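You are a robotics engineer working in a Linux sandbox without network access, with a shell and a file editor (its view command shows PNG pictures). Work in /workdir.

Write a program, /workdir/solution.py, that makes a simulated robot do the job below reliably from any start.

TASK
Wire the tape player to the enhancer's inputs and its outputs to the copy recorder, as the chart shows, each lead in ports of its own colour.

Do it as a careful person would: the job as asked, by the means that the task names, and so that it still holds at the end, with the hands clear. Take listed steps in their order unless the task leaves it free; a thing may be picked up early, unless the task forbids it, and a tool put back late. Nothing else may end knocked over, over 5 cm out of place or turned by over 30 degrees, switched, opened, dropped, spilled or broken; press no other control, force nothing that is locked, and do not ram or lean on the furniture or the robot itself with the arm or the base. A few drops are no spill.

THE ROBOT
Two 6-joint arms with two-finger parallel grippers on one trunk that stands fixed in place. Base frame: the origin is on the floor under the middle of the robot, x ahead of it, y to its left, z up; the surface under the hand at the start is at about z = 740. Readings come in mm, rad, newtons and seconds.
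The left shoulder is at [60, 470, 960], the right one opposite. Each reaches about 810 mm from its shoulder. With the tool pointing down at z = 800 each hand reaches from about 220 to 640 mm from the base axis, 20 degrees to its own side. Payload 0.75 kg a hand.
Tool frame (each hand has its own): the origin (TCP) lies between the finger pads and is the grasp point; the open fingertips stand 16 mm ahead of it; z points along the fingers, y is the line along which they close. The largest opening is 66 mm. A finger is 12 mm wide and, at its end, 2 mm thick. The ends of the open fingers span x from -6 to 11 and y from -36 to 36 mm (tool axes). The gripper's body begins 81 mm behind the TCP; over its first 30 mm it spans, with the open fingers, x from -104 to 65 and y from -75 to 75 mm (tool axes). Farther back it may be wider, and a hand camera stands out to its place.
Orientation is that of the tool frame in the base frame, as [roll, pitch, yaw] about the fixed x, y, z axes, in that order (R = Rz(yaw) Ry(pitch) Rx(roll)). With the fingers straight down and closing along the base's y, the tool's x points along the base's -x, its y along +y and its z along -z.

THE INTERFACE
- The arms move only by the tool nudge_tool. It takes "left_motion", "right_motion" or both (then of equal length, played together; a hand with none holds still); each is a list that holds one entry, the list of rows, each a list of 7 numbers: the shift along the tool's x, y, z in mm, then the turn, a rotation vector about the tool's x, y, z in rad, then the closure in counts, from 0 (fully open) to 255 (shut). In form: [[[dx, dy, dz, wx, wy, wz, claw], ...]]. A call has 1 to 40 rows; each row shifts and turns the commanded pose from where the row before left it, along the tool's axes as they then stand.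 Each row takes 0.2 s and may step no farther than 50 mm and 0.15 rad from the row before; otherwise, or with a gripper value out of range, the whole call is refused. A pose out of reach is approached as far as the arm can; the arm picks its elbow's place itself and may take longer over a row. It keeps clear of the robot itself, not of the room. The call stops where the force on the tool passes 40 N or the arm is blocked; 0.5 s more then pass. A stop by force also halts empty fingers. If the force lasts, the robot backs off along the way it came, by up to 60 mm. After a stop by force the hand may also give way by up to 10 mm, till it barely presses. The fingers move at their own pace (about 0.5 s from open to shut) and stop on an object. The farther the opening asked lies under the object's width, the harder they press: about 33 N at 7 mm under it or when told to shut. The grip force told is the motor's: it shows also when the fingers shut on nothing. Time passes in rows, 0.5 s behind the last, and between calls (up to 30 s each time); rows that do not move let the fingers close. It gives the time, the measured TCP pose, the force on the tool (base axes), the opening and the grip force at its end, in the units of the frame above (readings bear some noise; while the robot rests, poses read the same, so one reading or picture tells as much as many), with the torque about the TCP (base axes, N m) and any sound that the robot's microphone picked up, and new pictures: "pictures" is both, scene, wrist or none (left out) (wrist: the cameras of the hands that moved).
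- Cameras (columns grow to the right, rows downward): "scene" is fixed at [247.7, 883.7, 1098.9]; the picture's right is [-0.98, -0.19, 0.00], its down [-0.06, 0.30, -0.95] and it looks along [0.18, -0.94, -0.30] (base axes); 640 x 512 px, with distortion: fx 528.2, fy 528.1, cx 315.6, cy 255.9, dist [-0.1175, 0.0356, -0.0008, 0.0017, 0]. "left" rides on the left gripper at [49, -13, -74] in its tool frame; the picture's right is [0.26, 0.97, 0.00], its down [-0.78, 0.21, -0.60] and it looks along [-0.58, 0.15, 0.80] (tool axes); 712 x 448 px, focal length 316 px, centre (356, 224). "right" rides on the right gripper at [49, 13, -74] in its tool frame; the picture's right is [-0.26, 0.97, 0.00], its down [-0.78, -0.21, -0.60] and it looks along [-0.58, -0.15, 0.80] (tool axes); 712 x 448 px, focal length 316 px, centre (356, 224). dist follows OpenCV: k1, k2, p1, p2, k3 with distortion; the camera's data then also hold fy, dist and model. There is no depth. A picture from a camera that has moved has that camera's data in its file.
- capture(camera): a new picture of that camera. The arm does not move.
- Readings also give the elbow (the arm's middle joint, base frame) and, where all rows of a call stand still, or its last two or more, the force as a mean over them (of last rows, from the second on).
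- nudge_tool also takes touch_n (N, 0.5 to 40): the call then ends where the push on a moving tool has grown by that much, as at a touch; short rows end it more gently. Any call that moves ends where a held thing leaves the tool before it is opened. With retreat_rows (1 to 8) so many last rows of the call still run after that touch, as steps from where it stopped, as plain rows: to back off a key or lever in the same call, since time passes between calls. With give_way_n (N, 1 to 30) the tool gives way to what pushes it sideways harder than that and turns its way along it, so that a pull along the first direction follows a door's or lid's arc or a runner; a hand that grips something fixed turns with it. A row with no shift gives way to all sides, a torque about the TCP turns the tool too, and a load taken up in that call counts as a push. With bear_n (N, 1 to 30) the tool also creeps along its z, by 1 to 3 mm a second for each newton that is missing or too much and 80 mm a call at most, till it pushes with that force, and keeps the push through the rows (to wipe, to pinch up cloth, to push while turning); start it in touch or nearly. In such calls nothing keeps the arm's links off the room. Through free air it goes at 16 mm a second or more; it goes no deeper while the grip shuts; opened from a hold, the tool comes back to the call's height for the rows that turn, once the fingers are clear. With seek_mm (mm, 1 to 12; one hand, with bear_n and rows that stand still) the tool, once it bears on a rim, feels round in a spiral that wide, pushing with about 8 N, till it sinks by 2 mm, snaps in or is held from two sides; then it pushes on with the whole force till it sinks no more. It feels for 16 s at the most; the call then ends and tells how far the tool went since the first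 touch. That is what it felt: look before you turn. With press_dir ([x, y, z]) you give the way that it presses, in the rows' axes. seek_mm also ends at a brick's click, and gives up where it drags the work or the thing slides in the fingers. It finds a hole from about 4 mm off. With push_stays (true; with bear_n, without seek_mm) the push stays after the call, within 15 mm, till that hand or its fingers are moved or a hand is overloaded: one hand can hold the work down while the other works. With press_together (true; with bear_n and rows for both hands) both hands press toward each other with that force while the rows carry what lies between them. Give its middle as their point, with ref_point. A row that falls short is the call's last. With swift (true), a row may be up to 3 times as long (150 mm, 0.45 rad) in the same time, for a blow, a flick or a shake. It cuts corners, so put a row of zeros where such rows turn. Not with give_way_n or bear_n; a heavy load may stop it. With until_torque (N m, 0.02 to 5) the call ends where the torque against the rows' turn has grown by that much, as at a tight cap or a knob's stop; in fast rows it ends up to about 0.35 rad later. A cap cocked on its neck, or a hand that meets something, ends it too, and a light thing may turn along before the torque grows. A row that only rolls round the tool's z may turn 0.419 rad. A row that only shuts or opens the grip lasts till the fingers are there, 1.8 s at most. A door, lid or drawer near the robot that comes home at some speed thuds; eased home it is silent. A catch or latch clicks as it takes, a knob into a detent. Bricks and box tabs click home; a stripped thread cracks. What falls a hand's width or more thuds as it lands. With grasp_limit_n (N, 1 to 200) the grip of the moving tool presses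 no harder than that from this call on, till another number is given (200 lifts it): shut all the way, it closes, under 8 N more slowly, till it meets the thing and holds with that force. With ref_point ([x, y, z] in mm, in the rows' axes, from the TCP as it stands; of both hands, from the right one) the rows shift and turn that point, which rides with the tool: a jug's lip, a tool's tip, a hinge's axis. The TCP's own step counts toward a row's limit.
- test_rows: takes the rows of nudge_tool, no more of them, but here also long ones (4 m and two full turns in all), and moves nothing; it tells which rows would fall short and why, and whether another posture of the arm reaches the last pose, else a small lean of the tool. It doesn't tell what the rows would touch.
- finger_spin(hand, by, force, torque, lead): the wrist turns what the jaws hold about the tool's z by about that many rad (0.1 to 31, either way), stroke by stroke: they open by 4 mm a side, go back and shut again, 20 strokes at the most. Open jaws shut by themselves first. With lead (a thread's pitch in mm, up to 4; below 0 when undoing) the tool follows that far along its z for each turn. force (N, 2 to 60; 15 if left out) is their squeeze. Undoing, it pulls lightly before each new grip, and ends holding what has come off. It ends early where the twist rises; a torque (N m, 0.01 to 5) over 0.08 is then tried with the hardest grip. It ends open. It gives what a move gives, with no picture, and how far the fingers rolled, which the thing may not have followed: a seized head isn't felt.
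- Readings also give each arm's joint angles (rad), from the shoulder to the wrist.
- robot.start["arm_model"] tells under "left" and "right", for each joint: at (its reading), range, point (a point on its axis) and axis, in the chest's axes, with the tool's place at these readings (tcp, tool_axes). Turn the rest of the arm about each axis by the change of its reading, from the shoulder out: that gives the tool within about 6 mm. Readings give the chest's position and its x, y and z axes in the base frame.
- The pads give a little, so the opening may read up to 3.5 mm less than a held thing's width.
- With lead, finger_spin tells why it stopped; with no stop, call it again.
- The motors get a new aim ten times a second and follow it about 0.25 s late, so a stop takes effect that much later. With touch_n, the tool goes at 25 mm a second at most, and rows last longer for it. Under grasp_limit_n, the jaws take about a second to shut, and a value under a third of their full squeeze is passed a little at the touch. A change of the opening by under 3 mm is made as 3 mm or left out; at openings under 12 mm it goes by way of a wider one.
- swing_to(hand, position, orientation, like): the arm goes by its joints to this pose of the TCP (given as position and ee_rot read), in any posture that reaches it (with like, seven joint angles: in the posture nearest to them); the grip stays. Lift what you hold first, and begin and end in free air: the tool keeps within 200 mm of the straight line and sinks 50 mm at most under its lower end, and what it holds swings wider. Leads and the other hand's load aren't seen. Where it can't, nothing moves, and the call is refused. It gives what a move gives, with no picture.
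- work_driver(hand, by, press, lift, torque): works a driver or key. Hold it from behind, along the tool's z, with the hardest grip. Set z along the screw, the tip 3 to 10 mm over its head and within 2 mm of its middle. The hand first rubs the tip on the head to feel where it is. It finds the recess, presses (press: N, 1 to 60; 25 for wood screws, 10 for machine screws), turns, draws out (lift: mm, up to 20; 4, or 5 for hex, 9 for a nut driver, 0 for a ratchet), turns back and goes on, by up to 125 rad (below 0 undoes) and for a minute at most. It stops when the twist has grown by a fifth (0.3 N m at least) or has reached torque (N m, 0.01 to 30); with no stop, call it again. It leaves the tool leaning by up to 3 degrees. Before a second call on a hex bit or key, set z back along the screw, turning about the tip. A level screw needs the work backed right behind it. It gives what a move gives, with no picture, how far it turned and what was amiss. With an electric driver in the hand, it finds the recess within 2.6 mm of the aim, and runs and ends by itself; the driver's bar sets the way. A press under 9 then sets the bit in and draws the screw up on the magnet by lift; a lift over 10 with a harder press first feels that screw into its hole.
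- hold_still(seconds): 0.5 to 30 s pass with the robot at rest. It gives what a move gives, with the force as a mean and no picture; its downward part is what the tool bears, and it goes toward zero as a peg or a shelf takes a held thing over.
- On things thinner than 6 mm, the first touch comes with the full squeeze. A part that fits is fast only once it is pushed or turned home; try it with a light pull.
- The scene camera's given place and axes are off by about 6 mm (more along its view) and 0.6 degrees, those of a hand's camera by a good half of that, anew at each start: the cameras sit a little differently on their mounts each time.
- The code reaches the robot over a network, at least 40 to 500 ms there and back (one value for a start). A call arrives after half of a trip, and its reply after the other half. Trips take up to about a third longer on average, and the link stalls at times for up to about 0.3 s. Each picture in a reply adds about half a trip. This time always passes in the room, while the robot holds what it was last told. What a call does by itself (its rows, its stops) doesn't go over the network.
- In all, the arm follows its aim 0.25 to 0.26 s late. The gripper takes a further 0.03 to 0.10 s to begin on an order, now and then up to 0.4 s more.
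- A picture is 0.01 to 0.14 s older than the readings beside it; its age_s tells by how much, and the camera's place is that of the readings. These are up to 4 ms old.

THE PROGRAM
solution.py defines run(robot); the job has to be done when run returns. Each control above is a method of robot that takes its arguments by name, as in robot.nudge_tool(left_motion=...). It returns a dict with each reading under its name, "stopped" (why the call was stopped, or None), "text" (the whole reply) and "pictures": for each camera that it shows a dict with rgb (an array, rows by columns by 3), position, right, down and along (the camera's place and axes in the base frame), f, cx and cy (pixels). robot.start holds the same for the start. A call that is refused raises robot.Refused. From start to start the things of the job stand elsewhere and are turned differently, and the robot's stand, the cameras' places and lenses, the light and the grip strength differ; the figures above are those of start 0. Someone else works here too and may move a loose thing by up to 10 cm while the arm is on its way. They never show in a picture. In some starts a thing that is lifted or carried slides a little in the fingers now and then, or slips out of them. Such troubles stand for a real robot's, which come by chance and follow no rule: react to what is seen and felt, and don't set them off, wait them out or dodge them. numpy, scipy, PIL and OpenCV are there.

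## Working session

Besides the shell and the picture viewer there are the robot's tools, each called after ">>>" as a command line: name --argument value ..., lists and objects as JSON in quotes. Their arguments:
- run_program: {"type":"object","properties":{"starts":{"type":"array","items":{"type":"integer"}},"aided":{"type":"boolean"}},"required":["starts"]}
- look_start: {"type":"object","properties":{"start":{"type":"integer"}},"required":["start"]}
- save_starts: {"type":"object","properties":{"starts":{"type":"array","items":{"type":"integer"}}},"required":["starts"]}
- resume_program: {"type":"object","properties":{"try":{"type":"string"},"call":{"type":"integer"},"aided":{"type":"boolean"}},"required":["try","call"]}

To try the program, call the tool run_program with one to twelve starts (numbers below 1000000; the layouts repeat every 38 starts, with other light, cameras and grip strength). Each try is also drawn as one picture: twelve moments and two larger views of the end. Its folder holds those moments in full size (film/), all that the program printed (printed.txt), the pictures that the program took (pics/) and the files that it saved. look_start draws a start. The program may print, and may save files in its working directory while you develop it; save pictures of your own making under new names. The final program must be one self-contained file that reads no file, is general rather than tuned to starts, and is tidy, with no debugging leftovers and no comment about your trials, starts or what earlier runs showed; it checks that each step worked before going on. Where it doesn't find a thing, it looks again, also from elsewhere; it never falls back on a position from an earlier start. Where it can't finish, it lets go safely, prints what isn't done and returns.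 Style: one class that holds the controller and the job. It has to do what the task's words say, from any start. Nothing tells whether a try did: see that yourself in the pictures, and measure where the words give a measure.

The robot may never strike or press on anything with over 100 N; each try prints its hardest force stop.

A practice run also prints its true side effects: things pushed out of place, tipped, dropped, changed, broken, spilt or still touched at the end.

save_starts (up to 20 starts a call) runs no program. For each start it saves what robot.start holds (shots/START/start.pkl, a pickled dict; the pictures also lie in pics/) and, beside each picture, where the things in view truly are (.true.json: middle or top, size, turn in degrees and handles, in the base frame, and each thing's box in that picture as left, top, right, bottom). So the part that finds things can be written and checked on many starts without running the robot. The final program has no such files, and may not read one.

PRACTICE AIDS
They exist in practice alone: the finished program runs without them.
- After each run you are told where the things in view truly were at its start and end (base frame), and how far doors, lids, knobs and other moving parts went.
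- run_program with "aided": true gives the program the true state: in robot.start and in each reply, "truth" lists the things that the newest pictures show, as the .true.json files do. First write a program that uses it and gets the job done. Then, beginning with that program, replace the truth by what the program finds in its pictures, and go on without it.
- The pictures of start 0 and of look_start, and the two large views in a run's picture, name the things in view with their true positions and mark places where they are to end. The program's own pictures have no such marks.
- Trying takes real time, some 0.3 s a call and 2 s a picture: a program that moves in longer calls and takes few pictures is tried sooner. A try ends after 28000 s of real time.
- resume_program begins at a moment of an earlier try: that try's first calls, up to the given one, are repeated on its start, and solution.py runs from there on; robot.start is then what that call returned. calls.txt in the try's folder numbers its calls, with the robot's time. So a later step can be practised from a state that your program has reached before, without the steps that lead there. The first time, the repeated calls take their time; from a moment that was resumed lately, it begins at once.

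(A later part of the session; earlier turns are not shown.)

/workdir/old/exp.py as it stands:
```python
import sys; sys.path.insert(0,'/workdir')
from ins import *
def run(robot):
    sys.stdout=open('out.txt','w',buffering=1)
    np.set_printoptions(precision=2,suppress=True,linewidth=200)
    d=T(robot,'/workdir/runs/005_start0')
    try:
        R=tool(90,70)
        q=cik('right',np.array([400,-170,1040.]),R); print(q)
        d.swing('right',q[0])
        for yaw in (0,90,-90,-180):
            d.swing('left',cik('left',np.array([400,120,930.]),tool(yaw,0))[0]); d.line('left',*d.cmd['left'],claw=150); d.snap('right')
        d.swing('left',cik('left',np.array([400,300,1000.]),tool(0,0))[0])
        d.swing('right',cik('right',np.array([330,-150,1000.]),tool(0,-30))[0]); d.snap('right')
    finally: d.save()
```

View /workdir/v/a.png

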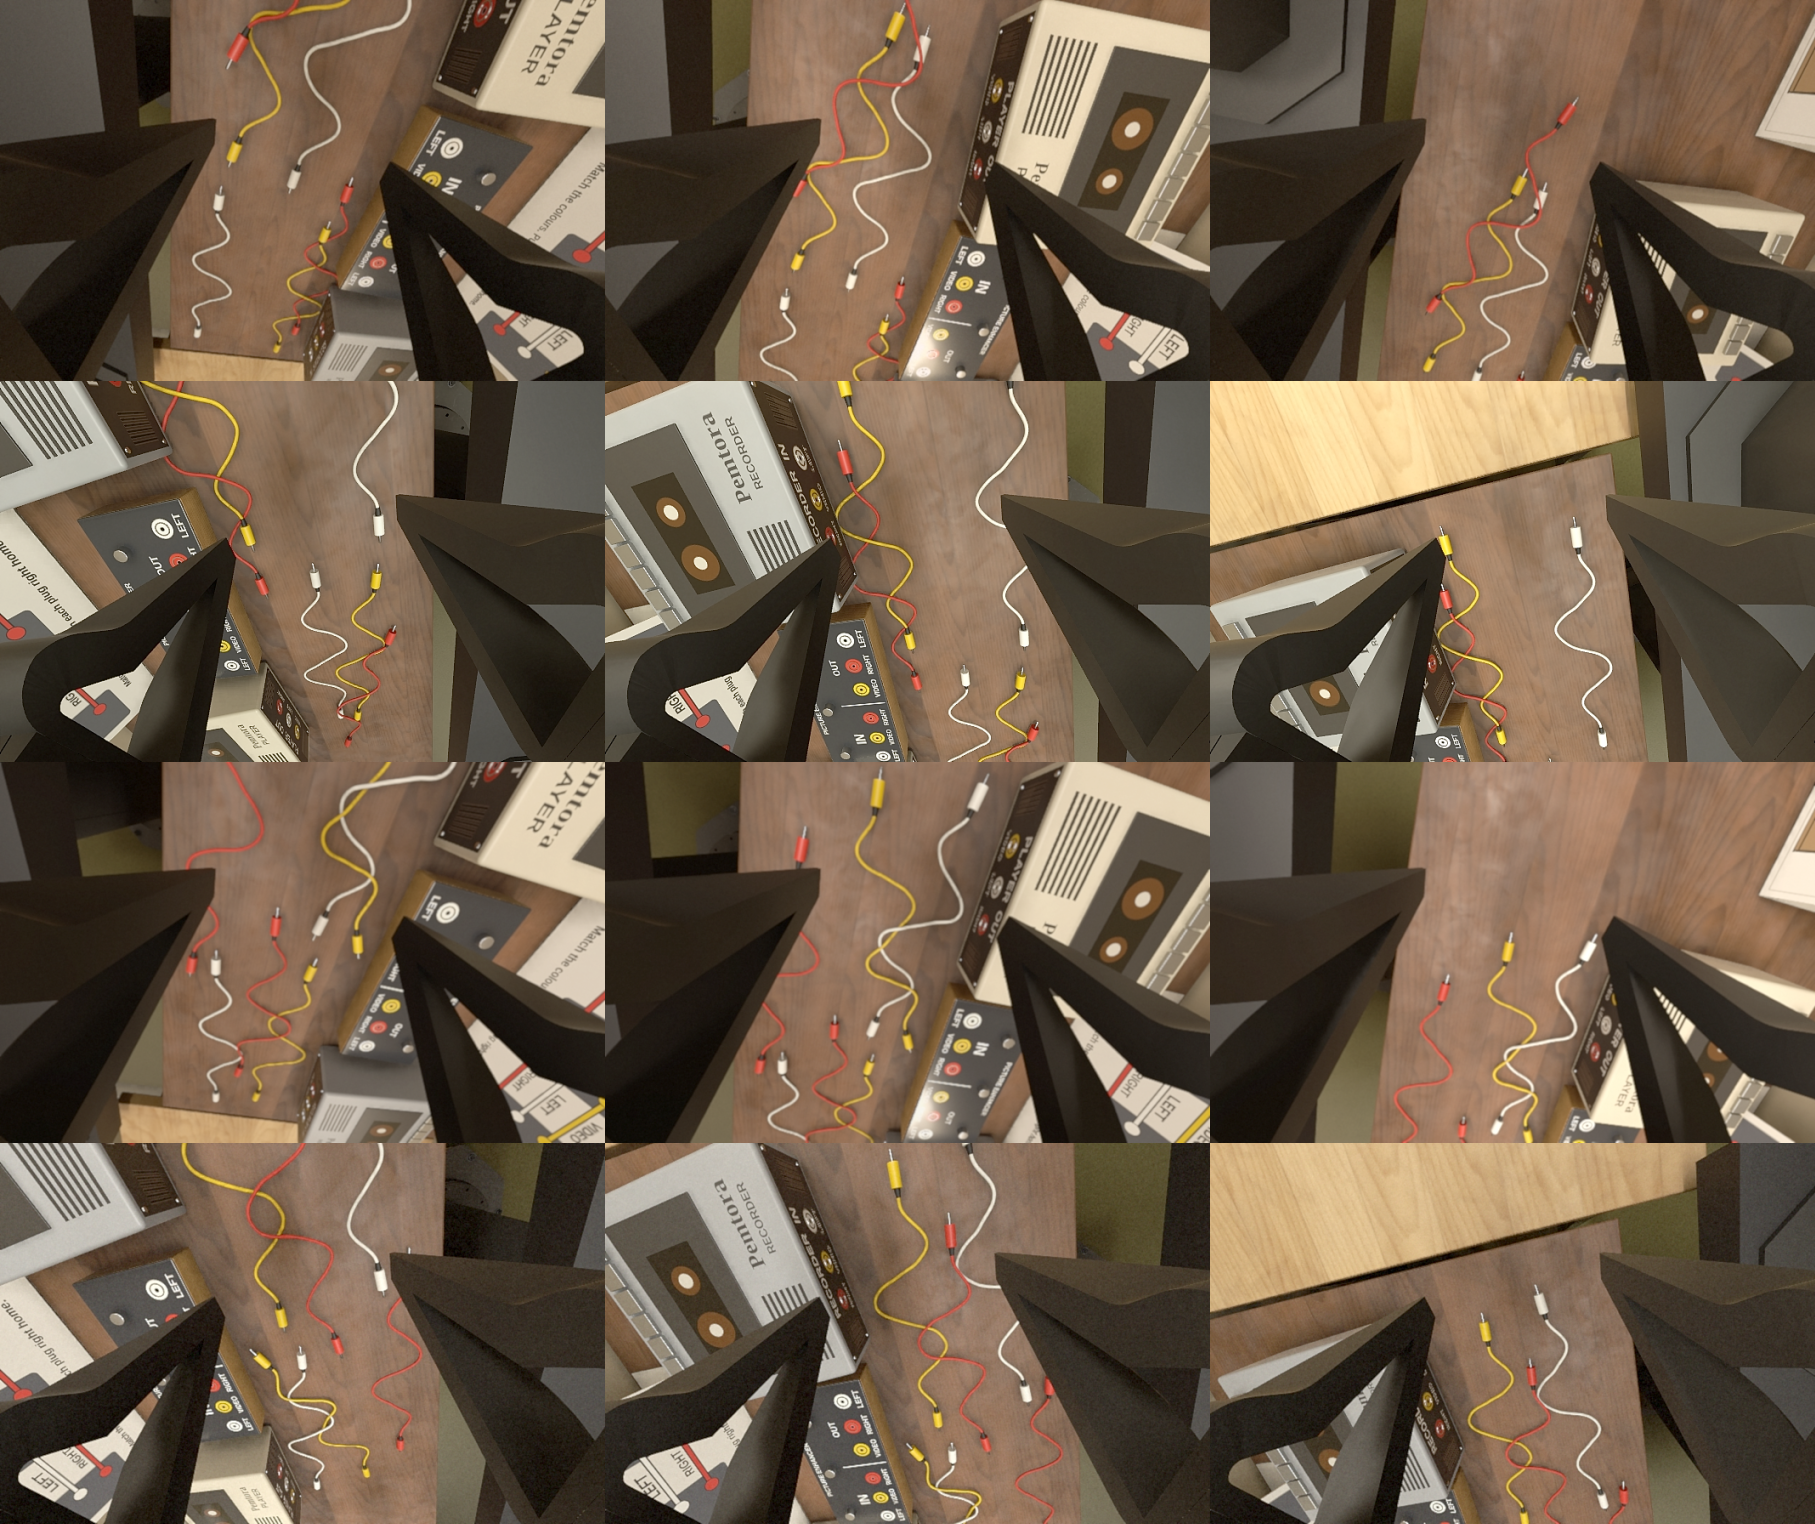

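```bash
cd /workdir && ls -la && cat job.py
```

```text
total 180
drwxr-xr-x  9 agent agent  4096 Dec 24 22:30 .
drwxr-xr-x 22 root  root   4096 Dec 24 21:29 ..
drwxr-xr-x  2 agent agent  4096 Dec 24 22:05 __pycache__
-rw-r--r--  1 agent agent  2835 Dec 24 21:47 calib.py
-rw-r--r--  1 agent agent  4950 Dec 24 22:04 dev.py
-rw-r--r--  1 agent agent   253 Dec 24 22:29 exp.py
-rw-r--r--  1 agent agent  2130 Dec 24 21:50 f0.txt
-rw-r--r--  1 agent agent  2127 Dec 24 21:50 f4.txt
-rw-r--r--  1 agent agent  1325 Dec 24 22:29 fake.py
-rw-r--r--  1 agent agent  4714 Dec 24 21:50 fit.py
-rw-r--r--  1 agent agent   429 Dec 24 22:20 harness.py
-rw-r--r--  1 agent agent  1433 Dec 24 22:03 idk.py
-rw-r--r--  1 agent agent  2200 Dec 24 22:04 ins.py
-rw-r--r--  1 agent agent 25625 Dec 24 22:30 job.py
-rw-r--r--  1 agent agent  2890 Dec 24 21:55 kin.py
-rw-r--r--  1 agent agent   698 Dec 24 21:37 mont.py
drwxr-xr-x  2 agent agent  4096 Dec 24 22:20 old
drwxr-xr-x  2 agent agent  4096 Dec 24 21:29 pics
-rw-r--r--  1 agent agent  2174 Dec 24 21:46 ports.py
-rw-r--r--  1 agent agent  2316 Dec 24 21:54 rect.py
-rw-r--r--  1 agent agent   743 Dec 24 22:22 rep.py
drwxr-xr-x 23 agent agent  4096 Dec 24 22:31 runs
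drwxr-xr-x 40 agent agent  4096 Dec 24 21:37 shots
-rw-r--r--  1 agent agent   434 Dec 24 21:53 show.py
-rw-r--r--  1 agent agent 26307 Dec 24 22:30 solution.py
drwxr-xr-x  3 agent agent  4096 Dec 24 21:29 start0
-rw-r--r--  1 agent agent   256 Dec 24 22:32 t.py
drwxr-xr-x  2 agent agent  4096 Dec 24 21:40 v
-rw-r--r--  1 agent agent  5106 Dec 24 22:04 vis.py
"""Wires the tape player to the enhancer's inputs and the enhancer's outputs to the copy recorder."""
from functools import lru_cache

import cv2
import numpy as np
from scipy.spatial.transform import Rotation

HANDS = {'left': 1, 'right': -1}
COLOURS = ('red', 'yellow', 'white')
UP = np.array([0., 0., 1.])

UPPER_ARM, FOREARM, HAND_LENGTH, UPPER_ARM_BEND = 305.9, 300.0, 199.7, 0.1958
SHOULDER = np.array([60., 470., 960.])
JOINTS = [0, 1, 3, 4, 5, 6]
FLANGE = np.array([[0., 0., 1.], [0., 1., 0.], [-1., 0., 0.]])
PARKED = np.array([0.0, -0.2, 1.7, 0.0, 1.6, 0.0])

TABLE = 740.0
PORT_HEIGHT = 790.0
DISC = 24.5
TIP = 27.0
OVERVIEWS = (((150, 380, -12, 30), (280, 300, -15, 28), (40, 320, -25, 22)),
             ((380, 330, 0, 25), (200, 280, 15, 28), (-20, 340, -45, 20), (100, 300, -10, 10)))
PITCH = 45.0
ZS = 0.5
ERROR_SPREAD = np.r_[np.radians([2.0] * 6), [2.5] * 3, np.radians([0.4] * 3)]


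def unit(v):
    return v / np.maximum(np.linalg.norm(v, axis=-1, keepdims=True), 1e-9)


def turn(axis, angle):
    """Rotation matrices about a coordinate axis."""
    angle = np.asarray(angle, float)
    m = np.zeros(angle.shape + (3, 3))
    j, k = (axis + 1) % 3, (axis + 2) % 3
    m[..., axis, axis] = 1
    m[..., j, j] = m[..., k, k] = np.cos(angle)
    m[..., k, j] = np.sin(angle)
    m[..., j, k] = -np.sin(angle)
    return m


def spin(vector):
    return Rotation.from_rotvec(vector).as_matrix()


def basis(z):
    """Axes whose third is z."""
    x = unit(np.cross([0., 1., 0.], z))
    return np.array([x, np.cross(z, x), z]).T


def attitude(heading, lean, roll=0.0):
    """Tool axes with the fingers down, leaning toward a heading and rolled about it (degrees)."""
    heading, lean, roll = np.radians([heading, lean, roll])
    return turn(2, heading) @ turn(0, roll) @ turn(1, -lean) @ np.diag([-1., 1., -1.])


def forward(hand, q):
    """Place and axes of the tool at the joint angles q."""
    side, q = HANDS[hand], np.asarray(q)
    pitch = q[..., 1] + q[..., 2] - np.pi / 2
    out = UPPER_ARM * np.sin(q[..., 1] + UPPER_ARM_BEND) + FOREARM * np.cos(pitch)
    up = UPPER_ARM * np.cos(q[..., 1] + UPPER_ARM_BEND) - FOREARM * np.sin(pitch)
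    axes = (turn(2, -side * q[..., 0]) @ turn(1, pitch) @ turn(0, -side * q[..., 3])
            @ turn(1, q[..., 4]) @ turn(0, -side * q[..., 5]) @ FLANGE)
    wrist = np.stack([out * np.cos(q[..., 0]), -side * out * np.sin(q[..., 0]), up], -1)
    return SHOULDER * [1, side, 1] + wrist + HAND_LENGTH * axes[..., 2], axes


def inverse(hand, place, axes):
    """Joint angles for a pose of the tool, elbow up and wrist bent down; None if out of reach."""
    side = HANDS[hand]
    wrist = place - HAND_LENGTH * axes[:, 2] - SHOULDER * [1, side, 1]
    span = np.linalg.norm(wrist)
    if not 150 < span < UPPER_ARM + FOREARM - 4:
        return None
    azimuth = np.arctan2(wrist[1], wrist[0])
    rise = np.arcsin(wrist[2] / span)
    shoulder = np.pi / 2 - rise - UPPER_ARM_BEND - np.arccos(
        (UPPER_ARM ** 2 + span ** 2 - FOREARM ** 2) / (2 * UPPER_ARM * span))
    pitch = np.arccos((FOREARM ** 2 + span ** 2 - UPPER_ARM ** 2) / (2 * FOREARM * span)) - rise
    m = (turn(2, azimuth) @ turn(1, pitch)).T @ axes @ FLANGE.T
    return np.array([-side * azimuth, shoulder, pitch + np.pi / 2 - shoulder,
                     -side * np.arctan2(m[1, 0], -m[2, 0]), np.arccos(np.clip(m[0, 0], -1, 1)),
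                     -side * np.arctan2(m[0, 1], m[0, 2])])


def finger_corners(side, opening):
    """Corners of one finger in the tool frame, at its end, its shoulder and its root."""
    return np.array([[(x, side * (opening / 2 + y), z) for x, y in ((low, 0), (high, 0), (high, thick), (low, thick))]
                     for low, high, thick, z in ((-3, 10, 2, 16), (-25, 30, 27, -45), (-20, 22, 27, -72))], float)


@lru_cache
def hand_shape(side, opening):
    """Points along the edges of the fingers, their rail, the cameras and the wrist, in the tool frame."""
    def block(xs, ys, zs):
        return [[(xs[i], ys[j], z) for i, j in ((0, 0), (1, 0), (1, 1), (0, 1))] for z in zs]

    parts = [finger_corners(1, opening), finger_corners(-1, opening), block((-20, 20), (-76, 76), (-75, -97)),
             block((40, 66), (-13 * side - 12, -13 * side + 12), (-70, -96)),
             block((-115, -40), (-24, 24), (-95, -135)), block((-35, 30), (-30, 30), (-97, -225))]
    points = []
    for rings in map(np.array, parts):
        for starts, ends in ((rings, np.roll(rings, 1, 1)), (rings[:-1], rings[1:])):
            for a, b in zip(starts.reshape(-1, 3), ends.reshape(-1, 3)):
                points.append(np.linspace(a, b, 2 + int(np.linalg.norm(b - a) / 14))[:-1])
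    return np.vstack(points)


def sample(image, pixels):
    """The image's values at fractional pixels."""
    grid = np.asarray(pixels, np.float32).reshape(-1, pixels.shape[-2], 2)
    values = cv2.remap(image, grid, None, cv2.INTER_LINEAR, borderMode=cv2.BORDER_REPLICATE)
    return values.reshape(pixels.shape[:-1] + image.shape[2:])


def find_discs(rgb, focal, centre):
    """The ports' coloured discs in a picture, as (colour, middle over the focal length, distance)."""
    image = rgb.astype(np.float32)
    red = cv2.GaussianBlur(image[..., 0], (0, 0), 0.6)
    angles = np.linspace(0, 2 * np.pi, 40, endpoint=False)
    circle = np.c_[np.cos(angles), np.sin(angles)]
    discs = []
    for level in (45, 60, 80, 105, 135, 170, 210):
        contours, tree = cv2.findContours((red > level).astype(np.uint8), cv2.RETR_CCOMP, cv2.CHAIN_APPROX_NONE)
        for contour, node in zip(contours, tree[0] if contours else []):
            if node[3] >= 0 or not 24 < len(contour) < 420:
                continue
            middle, size, tilt = cv2.fitEllipse(contour)
            middle, size = np.array(middle), np.array(size)
            if not (size.min() > max(6, 0.33 * size.max()) and 11 < size.max() < 130):
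                continue
            shape = turn(2, np.radians(tilt))[:2, :2] * (size / 2 + 0.5)
            radii = np.linalg.norm((contour[:, 0] - middle) @ np.linalg.inv(shape).T, axis=1)
            if radii.std() * np.sqrt(size.prod()) / 2 > 0.45 + 0.006 * size.max():
                continue
            if any(np.linalg.norm(other[1] * focal + centre - middle) < size.min() / 2 for other in discs):
                continue
            rim = circle @ shape.T
            hole, inner, outer, around = (sample(image, middle + np.multiply.outer(k, rim)).reshape(-1, 3)
                                          for k in ([0, 0.08, 0.16], [0.44], [0.84], [1.3]))
            r, g, b = np.median(np.vstack([inner, outer]), 0)
            if (r < 1.5 * np.percentile(around[:, 0], 75) or np.percentile(inner[:, 0], 25) < 0.55 * r
                    or hole[:, 0].min() > 0.85 * r):
                continue
            steps = np.linspace(0.8, 1.25, 19)
            fall = np.clip(-np.diff(sample(red, middle + steps[:, None] * rim[:, None])), 0, None) ** 2 + 1e-6
            edge = fall @ (steps[1:] + steps[:-1]) / 2 / fall.sum(1)
            outline = middle + edge[:, None] * rim - centre
            middle = np.array(cv2.fitEllipse(outline.astype(np.float32))[0]) / focal
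            rays = unit(np.c_[outline, np.full(len(outline), focal)]) @ basis(unit(np.r_[middle, 1]))
            width = max(cv2.fitEllipse((1000 * rays[:, :2] / rays[:, 2:]).astype(np.float32))[1]) / 1000
            colour = 'red' if g < 0.45 * r else 'yellow' if b < 0.45 * g else 'white'
            discs.append((colour, middle, DISC / width))
    return discs


class Job:
    def __init__(self, robot):
        self.robot = robot
        self.state = robot.start
        self.aim = {hand: None for hand in HANDS}
        self.claw = {hand: 0 for hand in HANDS}
        self.error = {hand: np.zeros(12) for hand in HANDS}
        self.limits, self.given_mount, self.views = {}, {}, []
        self.rows, self.ports = [], []
        for hand in HANDS:
            self.limits[hand] = np.array(robot.start['arm_model'][hand]['range'])[JOINTS]
            picture = robot.start['pictures'][hand]
            axes = Rotation.from_euler('xyz', robot.start[hand + '_ee_rot']).as_matrix()
            self.given_mount[hand] = (axes.T @ (np.array(picture['position']) - robot.start[hand + '_position']),
                                      axes.T @ np.array([picture['right'], picture['down'], picture['along']]).T)
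            self.keep(hand, picture)

    def reading(self, hand):
        return np.array(self.state[hand + '_joint angles'])[JOINTS]

    def joints(self, hand):
        return self.reading(hand) + self.error[hand][:6]

    def mount(self, hand, error=None):
        error = self.error[hand] if error is None else error
        place, axes = self.given_mount[hand]
        return place + error[6:9], spin(error[9:]) @ axes

    def keep(self, hand, picture):
        centre = np.array([picture['cx'], picture['cy']])
        view = dict(hand=hand, reading=self.reading(hand), rgb=picture['rgb'], focal=picture['f'], centre=centre,
                    discs=find_discs(picture['rgb'], picture['f'], centre))
        self.views.append(view)
        return view

    def look(self, hand):
        return self.keep(hand, self.robot.capture(camera=hand)['pictures'][hand])

    def camera(self, view):
        hand = view['hand']
        place, axes = forward(hand, view['reading'] + self.error[hand][:6])
        offset, turned = self.mount(hand)
        return place + axes @ offset, axes @ turned

    def solve(self, hand, place, axes):
        """Joint angles for a pose, if it is within the joints' ranges and the wrist is well bent."""
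        q = inverse(hand, place, axes)
        if q is None or q[4] < 0.3:
            return None
        low, high = self.limits[hand].T
        reading = q - self.error[hand][:6]
        return q if np.all((reading > low + 0.08) & (reading < high - 0.08)) else None

    def obstacles(self):
        """Boxes about the stand, the devices, the chart and the seated plugs, as (middle, axes, half sizes)."""
        boxes = [(np.array([0., 0., 740.]), np.eye(3), np.array([180., 900., 94.]))]

        def add(origin, axes, low, high):
            boxes.append((origin + axes @ np.add(low, high) / 2, axes, np.subtract(high, low) / 2))

        for row in (self.rows[0], self.rows[1] + self.rows[2], self.rows[3]) if self.rows else ():
            across = unit((row[0]['place'] - row[-1]['place']) * [1, 1, 0])
            axes = np.array([np.cross(across, UP), across, UP]).T
            middle = (row[0]['place'] + row[-1]['place']) / 2
            if len(row) == 3:
                add(middle, axes, (0, -116, -90), (255, 116, 44))
                add(middle, axes, (150, -116, -90), (255, 116, 56))
            else:
                add(middle, axes, (-36, -151, -90), (90, 151, 0))
                add(middle, axes, (42, -125, -90), (80, 125, 18))
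                add(middle, axes, (130, -220, -90), (260, 220, 220))
        for port in self.ports:
            if port['filled']:
                add(port['place'], basis(-port['axis']), (-7, -7, 0), (7, 7, 45))
        return boxes

    def clearance(self, hand, q, opening, held=None):
        """How far the hand, and a plug in it, stays from the obstacles and the table at each posture."""
        place, axes = forward(hand, np.atleast_2d(q))
        shape = hand_shape(HANDS[hand], round(opening))
        if held is not None:
            shape = np.vstack([shape, held['middle'] + np.outer([-20, 0, 13, TIP], held['axis'])])
        points = place[:, None] + shape @ axes.transpose(0, 2, 1)
        room = (points[..., 2] - TABLE + 30 * (shape[:, 2] > -10)).min(1)
        for middle, box_axes, half in self.obstacles():
            beyond = np.abs((points - middle) @ box_axes) - half
            room = np.minimum(room, (np.linalg.norm(np.maximum(beyond, 0), axis=2) + np.minimum(beyond.max(2), 0)).min(1))
        return room

    def droop(self, hand, q):
        """How far each joint rests off its aim under gravity, and the half width of its friction band."""
        place, axes = forward(hand, q)
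        reach = np.linalg.norm((place - 110 * axes[:, 2] - SHOULDER * [1, HANDS[hand], 1])[:2]) / 500
        return (np.radians([0, 1.4 * reach - 0.25, 0.55, 0, 0, 0]),
                np.radians([0.3, 0.07 + 0.75 * reach, 0.57, 0.23, 0.23, 0.39]))

    def aim_for(self, hand, q, direction=0):
        sag, friction = self.droop(hand, q)
        return q - self.error[hand][:6] - sag + friction * direction

    def swing(self, hand, q):
        aim = self.aim_for(hand, q)
        place, axes = forward(hand, aim)
        self.state = self.robot.swing_to(hand=hand, position=place.tolist(), like=np.insert(aim, 2, 0).tolist(),
                                         orientation=Rotation.from_matrix(axes).as_euler('xyz').tolist())
        self.aim[hand] = aim

    def play(self, hand, aims, **options):
        """Runs the arm through joint aims, one a row."""
        places, axes = forward(hand, np.vstack([self.aim[hand], aims]))
        back = axes[:-1].transpose(0, 2, 1)
        rows = np.c_[np.einsum('nij,nj->ni', back, np.diff(places, axis=0)),
                     Rotation.from_matrix(back @ axes[1:]).as_rotvec()]
        rows = [row + [self.claw[hand]] for row in rows.tolist()]
        for first in range(0, len(rows), 40):
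            self.state = self.robot.nudge_tool(**{hand + '_motion': [rows[first:first + 40]]}, **options)
            if 'commanded pose is now' in self.state['text']:
                self.aim[hand] = self.reading(hand)
                return False
        self.aim[hand] = aims[-1]
        return True

    def glide(self, hand, postures, pace=40):
        """Moves through postures in straight joint paths, starting and ending gently."""
        postures = [self.joints(hand)] + list(postures)
        aims = [self.aim[hand]] + [self.aim_for(hand, q, np.tanh((q - before) / 0.01))
                                   for before, q in zip(postures, postures[1:])]
        dense = np.vstack([np.linspace(a, b, 30) for a, b in zip(aims, aims[1:])])
        places, axes = forward(hand, dense)
        cost = np.maximum(np.linalg.norm(np.diff(places, axis=0), axis=1) / pace,
                          Rotation.from_matrix(axes[:-1].transpose(0, 2, 1) @ axes[1:]).magnitude() / 0.14)
        cost = np.r_[0, np.cumsum(np.maximum(cost, np.abs(np.diff(dense, axis=0)).max(1) / 0.16) + 1e-9)]
        count = int(np.ceil(cost[-1] + 2))
        speed = np.minimum(1, np.minimum(np.arange(1, count + 1), np.arange(count, 0, -1)) / 3)
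        marks = np.cumsum(speed) / speed.sum() * cost[-1]
        return self.play(hand, np.array([np.interp(marks, cost, joint) for joint in dense.T]).T)

    def travel(self, hand, goal, held=None, pace=40):
        """Goes to a posture on the lowest way that is clear of the obstacles."""
        start, opening = self.joints(hand), self.state[hand + '_grip_width']
        ends = self.clearance(hand, [start, goal], opening, held)

        def shifted(q, shift):
            place, axes = forward(hand, q)
            return self.shift_to(hand, q, place + shift)

        best = None
        for rise in (0, 25, 50, 80, 120, 170):
            for back in (0, 40):
                shift = np.array([-back, 0, rise])
                for marks in ((0.5,), (0.15, 0.5, 0.85), (0.0, 0.5, 1.0)):
                    way = [start] + [shifted(start + mark * (goal - start), shift) for mark in marks] + [goal]
                    dense = np.vstack([np.linspace(a, b, 8) for a, b in zip(way, way[1:])])
                    places = forward(hand, dense)[0]
                    wanted = np.minimum(20, np.minimum(ends[0] + 0.2 * np.linalg.norm(places - places[0], axis=1),
                                                       ends[1] + 0.2 * np.linalg.norm(places - places[-1], axis=1)))
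                    spare = (self.clearance(hand, dense, opening, held) - wanted).min()
                    if best is None or spare > best[0]:
                        best = spare, way
                    if spare > -1:
                        return self.glide(hand, way[1:], pace)
        return self.glide(hand, best[1][1:], pace)

    def shift_to(self, hand, q, place):
        """The posture near q, with the same wrist angles, that brings the tool as near to a place as it reaches."""
        q = q.copy()
        for _ in range(5):
            places = forward(hand, q + np.vstack([np.zeros(6), 1e-4 * np.eye(6)[:3]]))[0]
            slope = (places[1:] - places[0]).T / 1e-4
            q[:3] += np.linalg.solve(slope.T @ slope + 1500 * np.eye(3), slope.T @ (place - places[0]))
            q[2] = max(q[2], 0.4)
        return q

    def look_at(self, hand, target, distance, heading, lean, above=0.42):
        """Takes a picture of a target from a given side, if the hand can get there."""
        axes = attitude(heading, lean)
        offset, turned = self.mount(hand)
        q = self.solve(hand, target - axes @ (offset + distance * turned @ unit(np.array([0, -above, 1]))), axes)
        if q is None or self.clearance(hand, q, 66)[0] < 25:
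            return None
        self.claw[hand] = 0
        self.travel(hand, q)
        return self.look(hand)

    def park(self, hand):
        self.travel(hand, PARKED)

    def survey_ports(self):
        """Finds the ports from afar, then looks at them from many sides to calibrate the arms."""
        for hand in HANDS:
            self.swing(hand, PARKED)
        for overviews in OVERVIEWS:
            for hand, side in HANDS.items():
                for across, distance, heading, lean in overviews:
                    ahead = np.median([s['place'][0] for s in self.sightings()] + [500])
                    self.look_at(hand, np.array([ahead, side * across, PORT_HEIGHT]), distance, side * heading, lean)
                self.park(hand)
            if self.map_ports():
                break
        else:
            return False
        self.refine()
        for hand, (deck, enhancer) in (('right', self.rows[:1:-1]), ('left', self.rows[:2])):
            side = HANDS[hand]
            for distance, heading, lean in ((200, 30, 28), (190, -15, 25), (200, -55, 28)):
                self.look_at(hand, deck[1]['place'], distance, side * heading, lean)
            for distance, heading, lean in ((200, -25, 24), (230, -80, 20), (200, -170, -60), (190, -200, -55)):
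                self.look_at(hand, enhancer[1]['place'], distance, side * heading, lean, 0.33)
            self.refine()
            self.sweep(hand)
            if hand == 'right':
                self.park(hand)
        self.refine()
        return True

    def sweep(self, hand):
        """Pictures of this hand's half of the table before the devices."""
        side = HANDS[hand]
        middle = (self.rows[1][2]['place'] + self.rows[2][0]['place']) / 2
        views = []
        for before, across, heading, lean in ((150, 40, -90, -5), (115, 220, -90, -15), (185, 400, -90, -20)):
            target = np.array([middle[0] - before, middle[1] + side * across, TABLE])
            views.append(self.look_at(hand, target, 370, side * heading, lean, 0.1))
        return views

    def sightings(self):
        """All discs seen so far that lie at about the ports' height."""
        found = []
        for view in self.views:
            origin, axes = self.camera(view)
            for colour, middle, distance in view['discs']:
                ray = axes @ unit(np.r_[middle, 1])
                if abs(origin[2] + distance * ray[2] - PORT_HEIGHT) < 25 + 0.1 * distance:
                    found.append(dict(view=view, colour=colour, middle=middle, distance=distance,
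                                      origin=origin, ray=ray, place=origin + distance * ray))
        return found

    def cluster(self, sightings, radius):
        """Groups sightings of one colour that lie together into ports."""
        places = np.array([s['place'] for s in sightings]).reshape(-1, 3)
        colours = np.array([s['colour'] for s in sightings])
        near = (np.linalg.norm(places[:, None] - places, axis=2) < radius) & (colours[:, None] == colours)
        ports = []
        while near.size and near.sum(1).max() >= 2:
            members = np.flatnonzero(near[near.sum(1).argmax()])
            place = np.median(places[members], 0)
            ports.append(dict(colour=str(colours[members[0]]), place=place, axis=None, filled=False, seen=[sightings[i] for i in members]))
            taken = (np.linalg.norm(places - place, axis=1) < 1.3 * radius) & (colours == colours[members[0]])
            taken[members] = True
            near[taken] = near[:, taken] = False
        return ports

    def adjust(self, ports, slack):
        """Fits the joints' offsets, the cameras' mounts and the ports' places to the sightings."""
        seen = [s for port in ports for s in port['seen']]
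        which = np.array([i for i, port in enumerate(ports) for _ in port['seen']])
        readings, hands, focal = (np.array([s['view'][key] for s in seen]) for key in ('reading', 'hand', 'focal'))
        middles, distances = (np.array([s[key] for s in seen]) for key in ('middle', 'distance'))
        normals = np.array([np.zeros(3) if ports[i]['axis'] is None else ports[i]['axis'] for i in which])
        first = np.array([port['place'] for port in ports])

        def misfit(x):
            places = x[24:].reshape(-1, 3)
            local, normal = np.zeros((2, len(seen), 3))
            for hand, error in zip(HANDS, x[:24].reshape(2, 12) * ERROR_SPREAD):
                own = hands == hand
                place, axes = forward(hand, readings[own] + error[:6])
                offset, turned = self.mount(hand, error)
                local[own] = np.einsum('nij,ni->nj', axes @ turned, places[which[own]] - place - axes @ offset)
                normal[own] = np.einsum('nij,ni->nj', axes @ turned, normals[own])
            oval = local * local[:, 2:] - DISC ** 2 / 4 * (np.sum(normal ** 2, 1)[:, None] * UP - normal * normal[:, 2:])
            pixels = (oval[:, :2] / oval[:, 2:] - middles) * focal[:, None] / 0.8
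            size = np.log(np.linalg.norm(local, axis=1) / distances) / 0.05
            return np.r_[np.c_[pixels, size].ravel(), x[:24], (places[:, 2] - PORT_HEIGHT) / ZS, (places - first).ravel() / 100]

        x = np.r_[np.ravel([self.error[hand] / ERROR_SPREAD for hand in HANDS]), first.ravel()]
        for scale in slack:
            r = misfit(x)
            slope = np.array([misfit(x + 1e-4 * e) - r for e in np.eye(len(x))]).T / 1e-4
            weight = np.ones(len(r))
            weight[:3 * len(seen)] = np.repeat(1 / (1 + (r[:3 * len(seen)].reshape(-1, 3) ** 2).sum(1) / scale ** 2), 3)
            x -= np.linalg.solve(slope.T @ (slope * weight[:, None]), slope.T @ (weight * r))
        for hand, error in zip(HANDS, x[:24].reshape(2, 12) * ERROR_SPREAD):
            self.error[hand] = error
        for port, place in zip(ports, x[24:].reshape(-1, 3)):
            port['place'] = place
        self.fit = misfit(x)[:3 * len(seen)].reshape(-1, 3)

    def map_ports(self):
        """Finds the four rows of ports, from left to right, in the pictures taken so far."""
        self.error = {hand: np.zeros(12) for hand in HANDS}
        sightings = self.sightings()
        own = {hand: self.cluster([s for s in sightings if s['view']['hand'] == hand], 42) for hand in HANDS}
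        if not all(own.values()):
            return False
        self.adjust(own['left'] + own['right'], (30, 20, 10, 5, 3, 3))
        swings = np.radians(np.arange(-6, 6.1, 0.25))
        turned = {}
        for hand, side in HANDS.items():
            pivot = SHOULDER * [1, side, 1]
            turned[hand] = pivot + np.array([p['place'] - pivot for p in own[hand]]) @ turn(2, side * swings)
        alike = np.array([[a['colour'] == b['colour'] for b in own['right']] for a in own['left']])
        apart = np.linalg.norm(turned['left'][:, None, :, None] - turned['right'][None, :, None], axis=-1)
        votes = (alike * np.exp(-(apart / 20) ** 2)).sum((2, 3)) - 60 * np.add.outer(swings ** 2, swings ** 2)
        for hand, best in zip(HANDS, np.unravel_index(votes.argmax(), votes.shape)):
            self.error[hand][0] += swings[best]
        for radius in (35, 22):
            ports = self.cluster(self.sightings(), radius)
            self.adjust(ports, (10, 5, 3, 3))
        ports.sort(key=lambda port: -port['place'][1])
        rows = []
        for middle in ports:
            gaps = [np.linalg.norm(port['place'] - middle['place']) for port in ports]
            row = [port for port, gap in zip(ports, gaps) if gap < 1.15 * PITCH]
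            if sorted(port['colour'] for port in row) == sorted(COLOURS) and row[1] is middle:
                rows.append(row)
        if len(rows) != 4:
            return False
        self.rows, self.ports = rows, sum(rows, [])
        self.orient_ports()
        return True

    def orient_ports(self):
        for number, row in enumerate(self.rows):
            for port in row:
                port['axis'] = -UP if number in (1, 2) else unit(np.cross(row[0]['place'] - row[2]['place'], UP))

    def refine(self):
        sightings = self.sightings()
        for port in self.ports:
            port['seen'] = [s for s in sightings if s['colour'] == port['colour']
                            and np.linalg.norm(np.cross(port['place'] - s['origin'], s['ray'])) < 15
                            and np.linalg.norm(port['place'] - s['place']) < 10 + 0.1 * s['distance']]
        self.adjust(self.ports, (8, 4, 2.5, 2.5))
        self.orient_ports()
```

```bash
cd /workdir && cat harness.py exp.py rep.py mont.py fake.py; ls runs; ls runs/014_start45
```

```text
class Spy:
    def __init__(s, robot):
        s.rb = robot; s.start = robot.start; s.Refused = robot.Refused; s.log = []; s.job = None
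    def __getattr__(s, name):
        def call(**kw):
            r = getattr(s.rb, name)(**kw)
            s.log.append(dict(name=name, kw=kw, r=r))
            return r
        return call
    def save(s):
        import pickle
        pickle.dump((s.start, s.log), open('log.pkl', 'wb'))

def run(robot):
    import sys
    sys.stdout=open('out.txt','w',buffering=1)
    np.set_printoptions(precision=2,suppress=True,linewidth=200)
    spy=Spy(robot); j=Job(spy)
    try:
        print(j.survey_ports(),len(j.views))
    finally: spy.save()
import pickle,glob,sys,importlib
from job import *
from mont import mont
np.set_printoptions(precision=2,suppress=True,linewidth=200)
def load(run,upto=None):
    s,L=pickle.load(open(run+'/log.pkl','rb'))
    class Rb: start=s
    j=Job(Rb); truth={}
    def tr(r):
        for t in r.get('truth',[]): truth[(t['name'],*np.round(np.array(t['centre'])/1))]=t
    tr(s)
    for i,l in enumerate(L[:upto]):
        r=l['r']; tr(r)
        if 'left_joint angles' in r: j.state=r
        for h,p in r['pictures'].items():
            if h!='scene': v=j.keep(h,p); v['truth']=r.get('truth',[]); v['call']=i
    j.truth=list(truth.values()); j.L=L
    return j
def gam(rgb,g=0.7): return (255*(np.clip(rgb[...,::-1],0,255)/255.)**g).astype('uint8')
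import cv2,sys,numpy as np
def mont(files,out,cols=3,scale=1.0,labels=None):
    ims=[]
    for i,f in enumerate(files):
        im=cv2.imread(f) if isinstance(f,str) else f
        im=cv2.resize(im,None,fx=scale,fy=scale,interpolation=cv2.INTER_AREA if scale<1 else cv2.INTER_CUBIC) if scale!=1 else im.copy()
        if labels is not None: cv2.putText(im,str(labels[i]),(5,18),0,0.6,(0,255,0),2)
        ims.append(im)
    h=max(i.shape[0] for i in ims);w=max(i.shape[1] for i in ims)
    rows=(len(ims)+cols-1)//cols
    M=np.zeros((rows*h,cols*w,3),np.uint8)
    for k,i in enumerate(ims):
        M[(k//cols)*h:(k//cols)*h+i.shape[0],(k%cols)*w:(k%cols)*w+i.shape[1]]=i
    cv2.imwrite(out,M)
from rep import *
import time
class Fake:
    """kinematic stand-in for dry runs"""
    Refused=Exception
    def __init__(s,start): s.start=start; s.st=dict(start); s.st['text']=''; s.t=0
    def set(s,h,p,R):
        q=inverse(h,p,R); assert q is not None,(p,); s.st=dict(s.st); s.st[h+'_joint angles']=list(np.insert(q+np.radians([0,1,.55,0,0,0]),2,0)); s.st[h+'_cmd']=(p,R)
    def swing_to(s,hand,position,orientation,like): s.set(hand,np.array(position),Rotation.from_euler('xyz',orientation).as_matrix()); return s.st
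    def nudge_tool(s,**kw):
        h='left' if 'left_motion' in kw else 'right'; p,R=s.st[h+'_cmd']
        for r in kw[h+'_motion'][0]:
            assert np.linalg.norm(r[:3])<50 and np.linalg.norm(r[3:6])<.15,r
            p=p+R@r[:3]; R=R@spin(r[3:6]); s.t+=.2
        s.set(h,p,R); return s.st
    def capture(s,camera): return {'pictures':{camera:{**s.start['pictures'][camera],'rgb':np.zeros((448,712,3),np.uint8)}}}
if __name__=='__main__':
  for run in sorted(glob.glob('runs/013*')):
    j=load(run); j.map_ports(); j.refine(); f=j.robot=Fake(j.robot.start); j.map_ports=lambda:True; j.refine=lambda:0
    la=j.look_at; ok=[]
    def w(*a): v=la(*a); ok.append(int(v is not None)); return v
    j.look_at=w; t=time.time(); j.survey_ports(); print(run,ok,round(f.t),round(time.time()-t,1))
003_start9
004_start0
005_start0
005_start4
006_start0
007_start0
008_start0
009_start0
010_start0
011_start0
012_start0
013_start1
013_start13
013_start2
013_start3
013_start5
013_start7
014_start45
014_start47
014_start51
014_start54
calls.txt
film
film.png
log.pkl
out.txt
pics
printed.txt
solution.py
```

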